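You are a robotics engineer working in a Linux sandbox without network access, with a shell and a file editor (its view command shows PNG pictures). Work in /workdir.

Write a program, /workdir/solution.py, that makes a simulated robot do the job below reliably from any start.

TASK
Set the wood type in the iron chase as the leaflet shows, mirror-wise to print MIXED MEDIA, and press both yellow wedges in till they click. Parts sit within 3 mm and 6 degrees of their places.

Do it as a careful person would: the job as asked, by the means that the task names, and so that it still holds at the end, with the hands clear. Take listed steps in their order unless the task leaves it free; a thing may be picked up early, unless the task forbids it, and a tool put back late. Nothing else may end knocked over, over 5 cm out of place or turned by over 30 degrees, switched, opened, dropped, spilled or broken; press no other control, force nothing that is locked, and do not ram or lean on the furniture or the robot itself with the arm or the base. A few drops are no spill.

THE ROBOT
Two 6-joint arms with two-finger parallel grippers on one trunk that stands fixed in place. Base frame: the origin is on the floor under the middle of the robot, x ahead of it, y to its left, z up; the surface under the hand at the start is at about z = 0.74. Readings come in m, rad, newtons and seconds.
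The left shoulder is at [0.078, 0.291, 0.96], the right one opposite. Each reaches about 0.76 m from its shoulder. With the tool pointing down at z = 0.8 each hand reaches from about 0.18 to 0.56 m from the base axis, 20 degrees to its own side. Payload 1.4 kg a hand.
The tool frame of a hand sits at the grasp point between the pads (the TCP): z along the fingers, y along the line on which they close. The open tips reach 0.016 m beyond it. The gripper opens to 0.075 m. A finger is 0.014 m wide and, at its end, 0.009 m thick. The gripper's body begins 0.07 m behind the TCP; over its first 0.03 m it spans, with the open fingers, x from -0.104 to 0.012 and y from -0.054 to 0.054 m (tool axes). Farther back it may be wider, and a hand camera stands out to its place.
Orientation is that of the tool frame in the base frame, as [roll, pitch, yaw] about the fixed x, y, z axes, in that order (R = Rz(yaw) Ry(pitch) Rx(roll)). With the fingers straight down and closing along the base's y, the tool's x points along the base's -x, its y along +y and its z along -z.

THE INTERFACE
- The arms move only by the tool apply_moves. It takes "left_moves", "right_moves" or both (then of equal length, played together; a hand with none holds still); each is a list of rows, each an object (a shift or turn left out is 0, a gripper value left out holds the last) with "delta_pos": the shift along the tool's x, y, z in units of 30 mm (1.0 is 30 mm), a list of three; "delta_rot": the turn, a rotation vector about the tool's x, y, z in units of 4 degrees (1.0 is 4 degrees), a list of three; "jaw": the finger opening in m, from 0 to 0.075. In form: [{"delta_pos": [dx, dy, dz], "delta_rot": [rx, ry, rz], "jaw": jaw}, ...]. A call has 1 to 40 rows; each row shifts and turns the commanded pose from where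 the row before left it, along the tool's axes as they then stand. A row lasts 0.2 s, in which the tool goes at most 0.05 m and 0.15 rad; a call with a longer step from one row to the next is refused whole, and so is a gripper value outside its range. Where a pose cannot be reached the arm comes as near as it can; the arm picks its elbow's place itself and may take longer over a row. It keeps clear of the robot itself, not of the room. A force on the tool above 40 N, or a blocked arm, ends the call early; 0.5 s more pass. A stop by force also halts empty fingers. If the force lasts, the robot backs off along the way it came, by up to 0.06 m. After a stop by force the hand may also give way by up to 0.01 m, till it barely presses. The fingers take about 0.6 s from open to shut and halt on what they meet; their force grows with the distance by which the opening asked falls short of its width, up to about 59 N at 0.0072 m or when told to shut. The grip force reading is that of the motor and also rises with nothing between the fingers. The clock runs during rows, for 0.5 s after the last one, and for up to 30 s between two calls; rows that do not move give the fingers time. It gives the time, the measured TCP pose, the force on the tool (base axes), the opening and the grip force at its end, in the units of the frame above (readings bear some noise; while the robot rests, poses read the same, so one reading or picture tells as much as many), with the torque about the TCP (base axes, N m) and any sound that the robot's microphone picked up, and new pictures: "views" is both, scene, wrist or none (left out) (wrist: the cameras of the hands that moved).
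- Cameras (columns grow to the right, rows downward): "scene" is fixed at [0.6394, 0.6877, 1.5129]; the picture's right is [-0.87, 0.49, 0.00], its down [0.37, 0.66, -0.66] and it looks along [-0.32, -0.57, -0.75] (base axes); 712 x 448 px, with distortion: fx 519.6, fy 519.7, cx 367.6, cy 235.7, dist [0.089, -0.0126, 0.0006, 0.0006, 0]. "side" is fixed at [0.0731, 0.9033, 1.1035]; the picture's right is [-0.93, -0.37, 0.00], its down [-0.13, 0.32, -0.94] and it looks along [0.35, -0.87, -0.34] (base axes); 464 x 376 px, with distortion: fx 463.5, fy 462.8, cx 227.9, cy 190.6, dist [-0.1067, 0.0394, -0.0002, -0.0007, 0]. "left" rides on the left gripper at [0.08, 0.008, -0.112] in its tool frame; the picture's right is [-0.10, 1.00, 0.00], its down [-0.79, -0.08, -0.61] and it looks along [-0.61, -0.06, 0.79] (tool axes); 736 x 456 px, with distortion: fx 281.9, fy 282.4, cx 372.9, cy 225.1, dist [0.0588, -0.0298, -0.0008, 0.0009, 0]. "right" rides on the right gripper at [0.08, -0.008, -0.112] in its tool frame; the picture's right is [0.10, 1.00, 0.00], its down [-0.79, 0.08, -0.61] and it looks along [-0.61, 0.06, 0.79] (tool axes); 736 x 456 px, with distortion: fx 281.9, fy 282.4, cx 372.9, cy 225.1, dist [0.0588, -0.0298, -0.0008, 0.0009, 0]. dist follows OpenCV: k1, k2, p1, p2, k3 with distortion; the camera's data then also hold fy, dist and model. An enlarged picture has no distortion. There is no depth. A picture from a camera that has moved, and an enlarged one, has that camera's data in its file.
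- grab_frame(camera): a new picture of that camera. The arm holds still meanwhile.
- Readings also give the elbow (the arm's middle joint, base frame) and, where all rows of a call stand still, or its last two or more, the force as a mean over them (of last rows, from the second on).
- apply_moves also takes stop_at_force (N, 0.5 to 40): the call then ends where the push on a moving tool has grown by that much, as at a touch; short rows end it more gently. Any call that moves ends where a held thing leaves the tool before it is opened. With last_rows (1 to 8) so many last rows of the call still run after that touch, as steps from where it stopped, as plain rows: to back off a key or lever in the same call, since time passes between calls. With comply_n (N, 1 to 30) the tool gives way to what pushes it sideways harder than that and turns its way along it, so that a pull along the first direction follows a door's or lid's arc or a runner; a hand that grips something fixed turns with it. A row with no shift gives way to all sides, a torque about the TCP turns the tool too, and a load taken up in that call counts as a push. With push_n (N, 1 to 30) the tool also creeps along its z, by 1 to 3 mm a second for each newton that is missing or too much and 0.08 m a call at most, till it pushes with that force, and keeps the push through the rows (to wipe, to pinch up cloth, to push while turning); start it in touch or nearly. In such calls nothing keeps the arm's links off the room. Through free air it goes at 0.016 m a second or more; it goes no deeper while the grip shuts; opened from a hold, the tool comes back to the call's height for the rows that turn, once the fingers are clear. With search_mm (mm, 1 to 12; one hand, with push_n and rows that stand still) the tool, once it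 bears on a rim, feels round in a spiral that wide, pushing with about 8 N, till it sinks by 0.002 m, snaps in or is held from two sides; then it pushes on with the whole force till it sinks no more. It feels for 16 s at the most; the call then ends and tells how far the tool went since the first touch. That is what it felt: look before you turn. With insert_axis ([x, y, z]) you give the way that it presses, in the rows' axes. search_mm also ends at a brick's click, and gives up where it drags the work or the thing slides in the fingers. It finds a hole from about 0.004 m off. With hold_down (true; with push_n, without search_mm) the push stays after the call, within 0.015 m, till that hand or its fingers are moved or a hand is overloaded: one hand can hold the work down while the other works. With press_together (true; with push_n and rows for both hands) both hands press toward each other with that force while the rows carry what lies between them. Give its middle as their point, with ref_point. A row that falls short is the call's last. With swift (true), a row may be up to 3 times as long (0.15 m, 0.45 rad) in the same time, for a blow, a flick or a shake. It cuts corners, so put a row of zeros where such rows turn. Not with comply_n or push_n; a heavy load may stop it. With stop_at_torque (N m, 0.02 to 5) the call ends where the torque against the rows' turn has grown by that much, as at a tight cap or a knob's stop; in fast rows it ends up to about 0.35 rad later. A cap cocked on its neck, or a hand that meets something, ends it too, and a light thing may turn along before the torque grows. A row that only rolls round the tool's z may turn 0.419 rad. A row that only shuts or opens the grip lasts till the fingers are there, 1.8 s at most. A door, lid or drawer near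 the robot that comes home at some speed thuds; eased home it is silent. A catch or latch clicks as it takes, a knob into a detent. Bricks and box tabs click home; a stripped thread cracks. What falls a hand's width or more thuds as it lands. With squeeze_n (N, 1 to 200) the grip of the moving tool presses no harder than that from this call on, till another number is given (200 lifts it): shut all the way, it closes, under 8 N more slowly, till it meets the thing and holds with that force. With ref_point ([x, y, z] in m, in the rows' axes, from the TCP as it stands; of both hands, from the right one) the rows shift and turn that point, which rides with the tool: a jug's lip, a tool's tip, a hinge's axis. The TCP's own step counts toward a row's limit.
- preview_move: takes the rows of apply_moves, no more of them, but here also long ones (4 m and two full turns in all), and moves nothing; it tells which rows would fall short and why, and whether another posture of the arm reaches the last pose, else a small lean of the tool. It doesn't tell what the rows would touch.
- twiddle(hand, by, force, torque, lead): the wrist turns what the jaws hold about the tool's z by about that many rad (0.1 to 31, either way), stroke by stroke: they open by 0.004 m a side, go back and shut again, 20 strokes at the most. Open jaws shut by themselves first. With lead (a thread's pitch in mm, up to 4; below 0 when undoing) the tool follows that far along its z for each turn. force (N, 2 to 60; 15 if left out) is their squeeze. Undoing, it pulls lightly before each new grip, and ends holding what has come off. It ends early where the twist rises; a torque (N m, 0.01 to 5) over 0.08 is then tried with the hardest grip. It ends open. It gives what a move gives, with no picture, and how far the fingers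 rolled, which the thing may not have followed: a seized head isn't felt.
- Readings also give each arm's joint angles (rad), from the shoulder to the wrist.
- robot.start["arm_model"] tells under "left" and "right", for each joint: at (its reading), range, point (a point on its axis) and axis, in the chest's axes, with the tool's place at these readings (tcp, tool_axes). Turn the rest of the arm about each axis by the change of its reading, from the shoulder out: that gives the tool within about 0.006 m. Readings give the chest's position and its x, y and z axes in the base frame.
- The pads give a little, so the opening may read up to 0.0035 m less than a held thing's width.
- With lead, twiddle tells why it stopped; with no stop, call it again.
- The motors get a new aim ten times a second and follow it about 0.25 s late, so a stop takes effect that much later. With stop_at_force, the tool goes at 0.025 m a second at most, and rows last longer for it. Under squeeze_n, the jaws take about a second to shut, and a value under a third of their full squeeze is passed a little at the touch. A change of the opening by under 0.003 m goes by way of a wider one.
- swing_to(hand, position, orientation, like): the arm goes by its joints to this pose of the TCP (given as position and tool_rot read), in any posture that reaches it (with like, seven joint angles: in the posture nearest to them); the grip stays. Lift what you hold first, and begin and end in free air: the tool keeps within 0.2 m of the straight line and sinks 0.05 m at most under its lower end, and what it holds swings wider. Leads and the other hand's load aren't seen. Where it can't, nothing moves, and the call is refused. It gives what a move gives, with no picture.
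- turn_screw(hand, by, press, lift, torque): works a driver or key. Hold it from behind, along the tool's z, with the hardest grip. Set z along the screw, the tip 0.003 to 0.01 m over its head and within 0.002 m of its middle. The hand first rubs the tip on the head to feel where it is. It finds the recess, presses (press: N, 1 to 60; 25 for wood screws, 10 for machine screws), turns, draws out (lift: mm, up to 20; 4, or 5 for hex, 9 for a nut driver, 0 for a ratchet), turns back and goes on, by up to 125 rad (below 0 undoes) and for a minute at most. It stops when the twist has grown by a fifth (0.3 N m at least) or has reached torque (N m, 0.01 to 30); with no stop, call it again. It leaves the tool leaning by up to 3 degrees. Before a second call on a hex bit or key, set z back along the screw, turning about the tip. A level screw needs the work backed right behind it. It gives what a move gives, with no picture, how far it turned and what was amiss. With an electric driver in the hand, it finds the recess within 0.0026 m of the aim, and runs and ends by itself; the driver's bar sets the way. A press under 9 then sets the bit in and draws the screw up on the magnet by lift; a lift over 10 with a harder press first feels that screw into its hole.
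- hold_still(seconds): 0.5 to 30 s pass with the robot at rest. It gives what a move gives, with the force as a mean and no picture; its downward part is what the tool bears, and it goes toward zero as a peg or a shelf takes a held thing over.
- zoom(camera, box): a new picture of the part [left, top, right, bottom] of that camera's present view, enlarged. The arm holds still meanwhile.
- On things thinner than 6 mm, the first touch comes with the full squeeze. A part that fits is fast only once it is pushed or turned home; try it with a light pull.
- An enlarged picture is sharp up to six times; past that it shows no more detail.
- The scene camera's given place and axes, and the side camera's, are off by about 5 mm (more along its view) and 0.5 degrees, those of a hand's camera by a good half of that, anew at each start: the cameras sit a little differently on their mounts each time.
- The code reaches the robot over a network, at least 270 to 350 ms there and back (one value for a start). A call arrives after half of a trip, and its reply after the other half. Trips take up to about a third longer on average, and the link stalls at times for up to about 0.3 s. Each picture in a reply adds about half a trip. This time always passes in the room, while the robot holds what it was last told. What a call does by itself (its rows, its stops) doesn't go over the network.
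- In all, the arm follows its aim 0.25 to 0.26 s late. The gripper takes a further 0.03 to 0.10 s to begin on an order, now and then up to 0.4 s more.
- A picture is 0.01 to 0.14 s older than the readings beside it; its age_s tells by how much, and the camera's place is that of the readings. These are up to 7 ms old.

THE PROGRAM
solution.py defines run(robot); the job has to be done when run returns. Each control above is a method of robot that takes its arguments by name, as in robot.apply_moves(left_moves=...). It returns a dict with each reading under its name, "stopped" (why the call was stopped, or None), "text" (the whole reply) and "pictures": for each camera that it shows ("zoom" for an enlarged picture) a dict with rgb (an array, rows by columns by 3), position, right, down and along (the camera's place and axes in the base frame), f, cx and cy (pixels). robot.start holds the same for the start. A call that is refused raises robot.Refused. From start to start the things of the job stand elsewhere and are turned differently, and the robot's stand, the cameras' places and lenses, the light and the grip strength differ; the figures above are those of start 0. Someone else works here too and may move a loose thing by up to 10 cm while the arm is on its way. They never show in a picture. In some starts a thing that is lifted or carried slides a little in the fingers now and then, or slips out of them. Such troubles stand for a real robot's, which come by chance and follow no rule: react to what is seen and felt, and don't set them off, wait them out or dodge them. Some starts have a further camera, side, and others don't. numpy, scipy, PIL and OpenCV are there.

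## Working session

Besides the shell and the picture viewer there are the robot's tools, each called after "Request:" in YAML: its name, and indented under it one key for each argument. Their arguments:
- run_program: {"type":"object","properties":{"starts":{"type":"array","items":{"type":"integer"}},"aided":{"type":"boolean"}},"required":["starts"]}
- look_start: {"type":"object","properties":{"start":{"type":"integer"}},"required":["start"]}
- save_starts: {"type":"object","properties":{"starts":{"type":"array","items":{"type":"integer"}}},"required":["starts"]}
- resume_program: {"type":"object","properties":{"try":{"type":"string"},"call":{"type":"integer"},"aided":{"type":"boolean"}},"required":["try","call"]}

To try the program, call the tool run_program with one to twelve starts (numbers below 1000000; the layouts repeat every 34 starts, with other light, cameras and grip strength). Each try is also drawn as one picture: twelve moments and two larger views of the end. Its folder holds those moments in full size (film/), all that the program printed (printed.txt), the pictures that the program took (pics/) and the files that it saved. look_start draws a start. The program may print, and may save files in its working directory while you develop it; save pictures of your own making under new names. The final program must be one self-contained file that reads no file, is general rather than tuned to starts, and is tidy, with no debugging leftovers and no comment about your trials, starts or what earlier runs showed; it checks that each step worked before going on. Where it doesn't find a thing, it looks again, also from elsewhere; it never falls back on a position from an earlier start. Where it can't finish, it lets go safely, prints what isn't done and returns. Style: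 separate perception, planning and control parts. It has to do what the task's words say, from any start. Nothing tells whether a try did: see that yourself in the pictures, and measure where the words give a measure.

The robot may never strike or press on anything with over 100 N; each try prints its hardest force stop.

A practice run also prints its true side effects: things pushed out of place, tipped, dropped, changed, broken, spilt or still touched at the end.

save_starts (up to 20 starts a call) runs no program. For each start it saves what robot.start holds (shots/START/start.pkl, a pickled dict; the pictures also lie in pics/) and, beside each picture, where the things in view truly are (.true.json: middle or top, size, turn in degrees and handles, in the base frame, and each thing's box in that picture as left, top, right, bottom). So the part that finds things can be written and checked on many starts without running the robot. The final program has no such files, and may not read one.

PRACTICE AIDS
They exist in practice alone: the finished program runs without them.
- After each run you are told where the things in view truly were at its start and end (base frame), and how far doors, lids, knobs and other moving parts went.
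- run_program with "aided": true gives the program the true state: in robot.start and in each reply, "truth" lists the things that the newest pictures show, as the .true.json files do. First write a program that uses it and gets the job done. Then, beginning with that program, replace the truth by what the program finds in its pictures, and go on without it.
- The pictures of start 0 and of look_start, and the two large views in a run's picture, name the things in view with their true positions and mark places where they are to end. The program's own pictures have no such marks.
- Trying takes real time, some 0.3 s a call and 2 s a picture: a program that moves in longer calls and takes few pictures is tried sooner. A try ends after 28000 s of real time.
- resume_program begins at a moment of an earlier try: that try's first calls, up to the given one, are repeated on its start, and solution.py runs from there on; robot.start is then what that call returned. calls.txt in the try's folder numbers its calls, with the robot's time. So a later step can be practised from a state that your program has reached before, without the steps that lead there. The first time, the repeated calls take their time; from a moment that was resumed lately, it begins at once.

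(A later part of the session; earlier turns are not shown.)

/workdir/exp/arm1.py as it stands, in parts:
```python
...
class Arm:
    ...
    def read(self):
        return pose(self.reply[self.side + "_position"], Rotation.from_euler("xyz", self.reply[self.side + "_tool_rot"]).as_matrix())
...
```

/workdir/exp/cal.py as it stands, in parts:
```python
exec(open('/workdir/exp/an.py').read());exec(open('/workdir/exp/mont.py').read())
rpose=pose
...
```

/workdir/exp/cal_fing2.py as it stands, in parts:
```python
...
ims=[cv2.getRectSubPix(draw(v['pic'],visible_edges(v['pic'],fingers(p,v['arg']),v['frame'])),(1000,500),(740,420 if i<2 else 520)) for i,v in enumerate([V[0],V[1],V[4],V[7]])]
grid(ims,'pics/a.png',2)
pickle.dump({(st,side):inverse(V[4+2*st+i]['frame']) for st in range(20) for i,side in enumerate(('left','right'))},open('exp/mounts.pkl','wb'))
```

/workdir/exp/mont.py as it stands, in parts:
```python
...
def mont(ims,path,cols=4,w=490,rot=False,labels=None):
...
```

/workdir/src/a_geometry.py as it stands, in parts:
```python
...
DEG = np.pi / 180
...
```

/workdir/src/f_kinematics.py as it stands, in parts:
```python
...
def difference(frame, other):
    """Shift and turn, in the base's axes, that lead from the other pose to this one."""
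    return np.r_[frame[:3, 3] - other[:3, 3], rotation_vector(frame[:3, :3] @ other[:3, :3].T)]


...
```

View /workdir/start0/pics/000_scene.png

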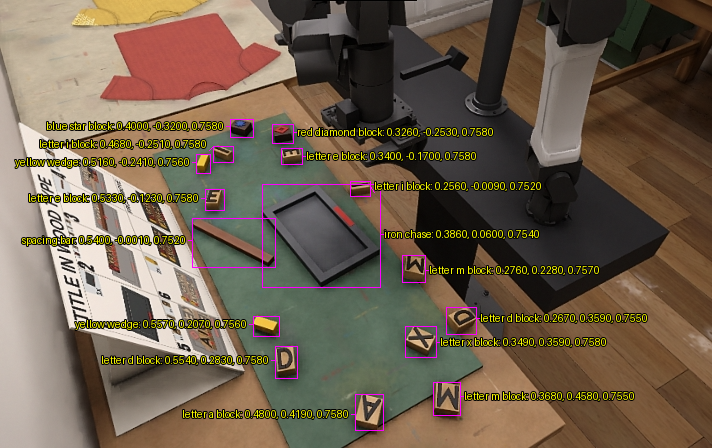

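```bash
cd /workdir; cat > /tmp/a.py <<'E'
import pickle,numpy as np
exec(open('src/a_geometry.py').read());exec(open('src/f_kinematics.py').read())
np.set_printoptions(precision=1,suppress=True,linewidth=200)
for s in (0,2):
    L=pickle.load(open(f'runs/009_start{s}/log.pkl','rb'))
    print('start',s)
    for tag in('it0','it1','it2','down'):
        E=np.array([difference(l['read'],l['T'])*np.r_[[1e3]*3,[1/DEG]*3] for l in L['log'] if l['tag']==tag])
        print(tag,'rms',np.sqrt((E**2).mean(0)),'max',np.abs(E).max(0))
    for l in L['log']:
        if l['tag'] in('press','side'):
            print(l['tag'],l['T'][:3,3]*1e3,difference(l['read'],l['T'])*np.r_[[1e3]*3,[1/DEG]*3],np.array(l['r']['left_contact_force']),l['r']['stopped'])
E
python3 /tmp/a.py
```

```text
start 0
it0 rms [1.6 1.1 1.  0.3 0.3 0.2] max [3.5 1.7 2.4 0.4 0.5 0.3]
it1 rms [1.6 0.3 1.4 0.2 0.2 0.2] max [4.4 0.6 3.  0.3 0.6 0.3]
it2 rms [1.2 0.7 1.2 0.1 0.2 0.1] max [2.6 1.2 2.2 0.3 0.5 0.2]
down rms [0.6 1.  1.3 0.1 0.2 0.1] max [1.2 2.1 2.9 0.2 0.3 0.2]
press [386.  60. 796.] [ 0.4  0.3  1.1  0.2 -0.3  0. ] [-1.7  0.8  1.6] None
press [386.  60. 792.] [-1.   1.9 -1.   0.4  0.2  0. ] [-2.1  0.9  0.9] None
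press [386.  60. 788.] [-0.5 -0.5  0.6 -0.   0.1  0. ] [-0.1  0.2  1.4] None
press [386.  60. 784.] [ 1.4  0.4  0.9  0.  -0.2  0.1] [ 0.6 -0.7  1. ] None
press [386.  60. 780.] [-1.5  0.  -0.6  0.1  0.1 -0.1] [-2.4  1.5  0.5] None
press [386.  60. 776.] [ 3.6 -1.5  1.  -0.4 -0.5  0.2] [-0.8  0.8  0.9] None
press [386.  60. 772.] [ 0.5 -1.4  0.5 -0.1 -0.2 -0.2] [ 1.6 -1.3  1.4] None
press [386.  60. 768.] [ 0.7  1.1  0.1 -0.1 -0.1  0.4] [-2.2  3.7  1.8] None
press [386.  60. 764.] [ 0.1 -0.9  4.3 -0.1 -0.2 -0. ] [-3.7  1.9  3.3] None
press [386.  60. 760.] [ 0.8 -0.3  7.5 -0.1 -0.2  0.2] [-0.9  0.6  5.9] None
press [386.  60. 756.] [ 0.2 -1.  11.3 -0.1 -0.2  0. ] [-1.3  0.9  6.5] None
side [422.  60. 772.] [ 0.3 -1.   1.2 -0.  -0.2 -0.2] [-3.5  2.3  0. ] None
side [426.  60. 772.] [-0.1 -1.9  0.3 -0.1 -0.2 -0.1] [-3.9  2.1  0.2] None
side [430.  60. 772.] [-3.4 -2.   0.3  0.2  0.3 -0.2] [-4.1  1.8  0.5] None
side [434.  60. 772.] [-6.7 -1.6  0.1  0.4  1.1 -0.1] [-7.4  2.3  1.5] None
side [438.  60. 772.] [-10.   -1.9   0.2   0.6   1.7  -0.1] [-6.9  1.9  1.3] None
side [442.  60. 772.] [-13.7  -1.8   0.2   0.8   2.2   0. ] [-7.8  3.5 -0.2] None
side [446.  60. 772.] [-17.2  -1.3  -0.3   1.2   2.9   0. ] [-9.2  2.6  0.5] None
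side [450.  60. 772.] [-20.7  -1.3  -0.1   1.3   3.7   0.2] [-4.3 -0.5  0.5] None
side [454.  60. 772.] [-24.4  -1.3   0.    1.4   4.8   0.2] [-5.3 -0.1  3. ] None
side [458.  60. 772.] [-28.   -0.9  -0.3   1.4   5.5   0.5] [-12.7   3.9   2.6] None
start 2
it0 rms [7.7 8.4 5.4 0.5 0.5 0.2] max [20.6 23.8 17.4  0.9  1.   0.5]
it1 rms [7.6 8.  4.1 0.3 0.3 0.1] max [18.4 20.6  8.7  0.6  0.6  0.2]
it2 rms [8.  8.5 4.9 0.3 0.4 0.1] max [20.1 23.4 14.9  0.8  0.8  0.3]
down rms [7.1 7.5 3.7 0.5 0.5 0.2] max [18.1 19.1  8.5  1.   1.   0.4]
press [429. -38. 796.] [ 1.4 -1.3  3.5 -0.6 -0.5  0. ] [ 0.6 -0.4  1.1] None
press [429. -38. 792.] [-1.9  0.8 -1.2  0.4  0.2 -0.2] [-2.6  2.7  1.3] None
press [429. -38. 788.] [ 0.5 -0.2  5.  -0.3 -0.1  0.2] [-1.1  0.2  1. ] None
press [429. -38. 784.] [-2.7  0.7 -3.8  0.5  0.5 -0.2] [ 3.7 -3.2 -1.4] None
press [429. -38. 780.] [-2.6  3.6 -5.9  0.6  0.6  0.2] [-2.7  1.5  0.1] None
press [429. -38. 776.] [-0.1 -0.2 -2.7  0.3  0.3  0. ] [ 1.  -1.  -1.7] None
press [429. -38. 772.] [ 1.  -0.1 -0.9 -0.1 -0.2  0.1] [ 1.9 -3.9  1.3] None
press [429. -38. 768.] [-0.6 -0.1  1.8 -0.1  0.1  0. ] [ 1.6 -2.1  2.4] None
press [429. -38. 764.] [0.1 0.7 5.5 0.1 0.  0.1] [-0.3 -2.1  3.4] None
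press [429. -38. 760.] [-1.3 -0.4  9.   0.1  0.1 -0.1] [-1.1  0.4  6.3] None
press [429. -38. 756.] [-0.2  0.8 13.1  0.  -0.2  0. ] [ 2.7 -3.   7.7] None
side [465. -38. 772.] [-20.   15.7  -2.6  -0.1   0.6   0.2] [-3.5  2.5  2.1] None
side [469. -38. 772.] [-23.6  15.6  -2.7  -0.2   0.4   0.2] [-4.5  1.7  2.9] None
side [473. -38. 772.] [-26.7  16.8  -2.8  -0.2   0.6   0.1] [-3.6  1.4  2.5] None
side [477. -38. 772.] [-28.8  18.4  -2.9  -0.1   0.5  -0.1] [-3.5  2.5  1.1] None
side [481. -38. 772.] [-28.   22.7  -2.3  -0.1   0.3   0.1] [ 1.4 -3.5  2.5] None
side [485. -38. 772.] [-31.9  23.   -2.7  -0.1   0.3  -0.1] [-4.   1.4  3. ] None
side [489. -38. 772.] [-35.6  23.1  -2.5  -0.3   0.3  -0.2] [ 0.2 -4.2  3.1] None
side [493. -38. 772.] [-39.2  23.8  -3.2  -0.5   0.6  -0.3] [-4.9  2.1  3.4] None
side [497. -38. 772.] [-37.3  30.6  -2.8  -0.1   0.5  -0.1] [-2.4 -0.3  1.5] None
side [501. -38. 772.] [-41.1  30.8  -2.8  -0.1   0.5  -0.2] [-2.2 -1.   2.9] None
```

```bash
cd /workdir; cat > /tmp/a.py <<'E'
import pickle,numpy as np,cv2
exec(open('exp/mont.py').read())
ims=[];lab=[]
for s in (0,2,3,7,8,14,16,18):
    L=pickle.load(open(f'runs/009_start{s}/log.pkl','rb'))
    print(s,[(n,p['rgb'].shape,round(p['f'])) for n,p,_ in L['pics']][3:])
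    for i in (0,1,2): ims.append(L['pics'][i][1]['rgb']);lab.append(f'{s} {L["pics"][i][0]}')
mont(ims[:12],'pics/a.png',3,560,labels=lab[:12]);mont(ims[12:],'pics/b.png',3,560,labels=lab[12:])
L=pickle.load(open(f'runs/009_start0/log.pkl','rb'))
import re
for y,z,yaw,pit,t in L['pv']: print(y,z,yaw,pit,t[:230].replace('\n',' '))
E
python3 /tmp/a.py
```

```text
0 [('zoom', (449, 712, 3), 1538), ('zoom', (449, 712, 3), 1090), ('zoom', (449, 712, 3), 1054)]
2 [('zoom', (449, 712, 3), 976), ('zoom', (449, 712, 3), 1174), ('zoom', (449, 712, 3), 1676)]
3 [('zoom', (449, 712, 3), 1344), ('zoom', (449, 712, 3), 1668), ('zoom', (449, 712, 3), 2005)]
7 [('zoom', (449, 712, 3), 923), ('zoom', (449, 712, 3), 993), ('zoom', (449, 712, 3), 1130)]
8 [('zoom', (449, 712, 3), 1850), ('zoom', (449, 712, 3), 1467), ('zoom', (449, 712, 3), 1098)]
14 [('zoom', (449, 712, 3), 887), ('zoom', (449, 712, 3), 1052), ('zoom', (449, 712, 3), 1404)]
16 [('zoom', (449, 712, 3), 1035), ('zoom', (449, 712, 3), 1306), ('zoom', (449, 712, 3), 1857)]
18 [('zoom', (449, 712, 3), 2137), ('zoom', (449, 712, 3), 1834), ('zoom', (449, 712, 3), 1448)]
0.3 0.772 0 0 left hand would fall short: row 27, 28, 29, 30, 31, 32, 33, 34, 35, 36, 37, 38, 39 (row 27: the arm would meet the robot's body; short by 0.005 m and 0.0 rad; no clear posture reaches the last pose from here)
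0.3 0.772 0 -20 left hand would fall short: row 35, 36, 37, 38, 39 (row 35: the arm would meet the robot's body; short by 0.006 m and 0.0 rad; no clear posture reaches the last pose from here)
0.3 0.772 0 20 left hand would fall short: row 8, 9, 10, 11, 12, 13, 14, 15, 16, 17, 18, 19, 20, 21, 22, 23, 24, 25, 26, 27, 28, 29, 30, 31, 32, 33, 34, 35, 36, 37, 38, 39 (row 8: the arm would meet the robot's body; short by 0.007 m and 0.0 rad
0.3 0.772 -45 0 left hand would fall short: row 25, 26, 27, 28, 29, 30, 31, 32, 33, 34, 35, 36, 37, 38, 39 (row 25: the arm would meet the robot's body; short by 0.003 m and 0.0 rad; no clear posture reaches the last pose from here)
0.3 0.772 -90 0 left hand would fall short: row 23, 24, 25, 26, 27, 28, 29, 30, 31, 32, 33, 34, 35, 36, 37, 38, 39 (row 23: the arm would meet the robot's body; short by 0.008 m and 0.0 rad; no clear posture reaches the last pose from here)
0.3 0.772 -90 20 left hand would fall short: row 23, 24, 25, 26, 27, 28, 29, 30, 31, 32, 33, 34, 35, 36, 37, 38, 39 (row 23: the arm would meet the robot's body; short by 0.008 m and 0.0 rad; no clear posture reaches the last pose from here)
0.3 0.772 -90 -20 left hand would fall short: row 23, 24, 25, 26, 27, 28, 29, 30, 31, 32, 33, 34, 35, 36, 37, 38, 39 (row 23: the arm would meet the robot's body; short by 0.008 m and 0.0 rad; no clear posture reaches the last pose from here)
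0.3 0.772 -120 0 left hand would fall short: row 15, 16, 17, 18, 19, 20, 21, 22, 23, 24, 25, 26, 27, 28, 29, 30, 31, 32, 33, 34, 35, 36, 37, 38, 39 (row 15: the arm would meet the robot's body; short by 0.006 m and 0.0 rad; no clear posture reache
0.3 0.772 45 0 left hand would fall short: row 26, 27, 28, 29, 30, 31, 32, 33, 34, 35, 36, 37, 38, 39 (row 26: the arm would meet the robot's body; short by 0.008 m and 0.0 rad; no clear posture reaches the last pose from here)
0.05 0.772 0 0 left hand would fall short: row 33, 34, 35, 36, 37, 38, 39 (row 33: the arm would meet the robot's body; short by 0.006 m and 0.0 rad; no clear posture reaches the last pose from here)
0.05 0.772 0 -20 left hand would fall short: row 35, 36, 37, 38, 39 (row 35: the arm would meet the robot's body; short by 0.005 m and 0.0 rad; no clear posture reaches the last pose from here)
0.05 0.772 0 20 left hand would fall short: row 8, 9, 10, 11, 12, 13, 14, 15, 16, 17, 18, 19, 20, 21, 22, 23, 24, 25, 26, 27, 28, 29, 30, 31, 32, 33, 34, 35, 36, 37, 38, 39 (row 8: the arm would meet the robot's body; short by 0.007 m and 0.0 rad
0.05 0.772 -45 0 left hand would fall short: row 25, 26, 27, 28, 29, 30, 31, 32, 33, 34, 35, 36, 37, 38, 39 (row 25: the arm would meet the robot's body; short by 0.003 m and 0.0 rad; no clear posture reaches the last pose from here)
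0.05 0.772 -90 0 left hand would fall short: row 22, 23, 24, 25, 26, 27, 28, 29, 30, 31, 32, 33, 34, 35, 36, 37, 38, 39 (row 22: the arm would meet the robot's body; short by 0.003 m and 0.0 rad; no clear posture reaches the last pose from here)
0.05 0.772 -90 20 left hand would fall short: row 22, 23, 24, 25, 26, 27, 28, 29, 30, 31, 32, 33, 34, 35, 36, 37, 38, 39 (row 22: the arm would meet the robot's body; short by 0.003 m and 0.0 rad; no clear posture reaches the last pose from here)
0.05 0.772 -90 -20 left hand would fall short: row 22, 23, 24, 25, 26, 27, 28, 29, 30, 31, 32, 33, 34, 35, 36, 37, 38, 39 (row 22: the arm would meet the robot's body; short by 0.003 m and 0.0 rad; no clear posture reaches the last pose from here)
0.05 0.772 -120 0 left hand would fall short: row 15, 16, 17, 18, 19, 20, 21, 22, 23, 24, 25, 26, 27, 28, 29, 30, 31, 32, 33, 34, 35, 36, 37, 38, 39 (row 15: the arm would meet the robot's body; short by 0.006 m and 0.0 rad; no clear posture reache
0.05 0.772 45 0 left hand would fall short: row 26, 27, 28, 29, 30, 31, 32, 33, 34, 35, 36, 37, 38, 39 (row 26: the arm would meet the robot's body; short by 0.008 m and 0.0 rad; no clear posture reaches the last pose from here)
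0.15 0.83 0 0 left hand would fall short: row 34, 35, 36, 37, 38, 39 (row 34: the arm would meet the robot's body; short by 0.007 m and 0.0 rad; no clear posture reaches the last pose from here)
0.15 0.83 0 -20 left hand would fall short: row 33, 34, 35, 36, 37, 38, 39 (row 33: the arm would meet the robot's body; short by 0.006 m and 0.0 rad; no clear posture reaches the last pose from here)
0.15 0.83 0 20 left hand would fall short: row 32, 33, 34, 35, 36, 37, 38, 39 (row 32: the arm would meet the robot's body; short by 0.008 m and 0.0 rad; no clear posture reaches the last pose from here)
0.15 0.83 -45 0 left hand would fall short: row 27, 28, 29, 30, 31, 32, 33, 34, 35, 36, 37, 38, 39 (row 27: the arm would meet the robot's body; short by 0.007 m and 0.0 rad; no clear posture reaches the last pose from here)
0.15 0.83 -90 0 left hand would fall short: row 24, 25, 26, 27, 28, 29, 30, 31, 32, 33, 34, 35, 36, 37, 38, 39 (row 24: the arm would meet the robot's body; short by 0.005 m and 0.0 rad; no clear posture reaches the last pose from here)
0.15 0.83 -90 20 left hand would fall short: row 23, 24, 25, 26, 27, 28, 29, 30, 31, 32, 33, 34, 35, 36, 37, 38, 39 (row 23: the arm would meet the robot's body; short by 0.004 m and 0.0 rad; no clear posture reaches the last pose from here)
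0.15 0.83 -90 -20 left hand would fall short: row 23, 24, 25, 26, 27, 28, 29, 30, 31, 32, 33, 34, 35, 36, 37, 38, 39 (row 23: the arm would meet the robot's body; short by 0.008 m and 0.0 rad; no clear posture reaches the last pose from here)
0.15 0.83 -120 0 left hand would fall short: row 21, 22, 23, 24, 25, 26, 27, 28, 29, 30, 31, 32, 33, 34, 35, 36, 37, 38, 39 (row 21: the arm would meet the robot's body; short by 0.007 m and 0.0 rad; no clear posture reaches the last pose from her
0.15 0.83 45 0 left hand would fall short: row 27, 28, 29, 30, 31, 32, 33, 34, 35, 36, 37, 38, 39 (row 27: the arm would meet the robot's body; short by 0.007 m and 0.0 rad; no clear posture reaches the last pose from here)
```

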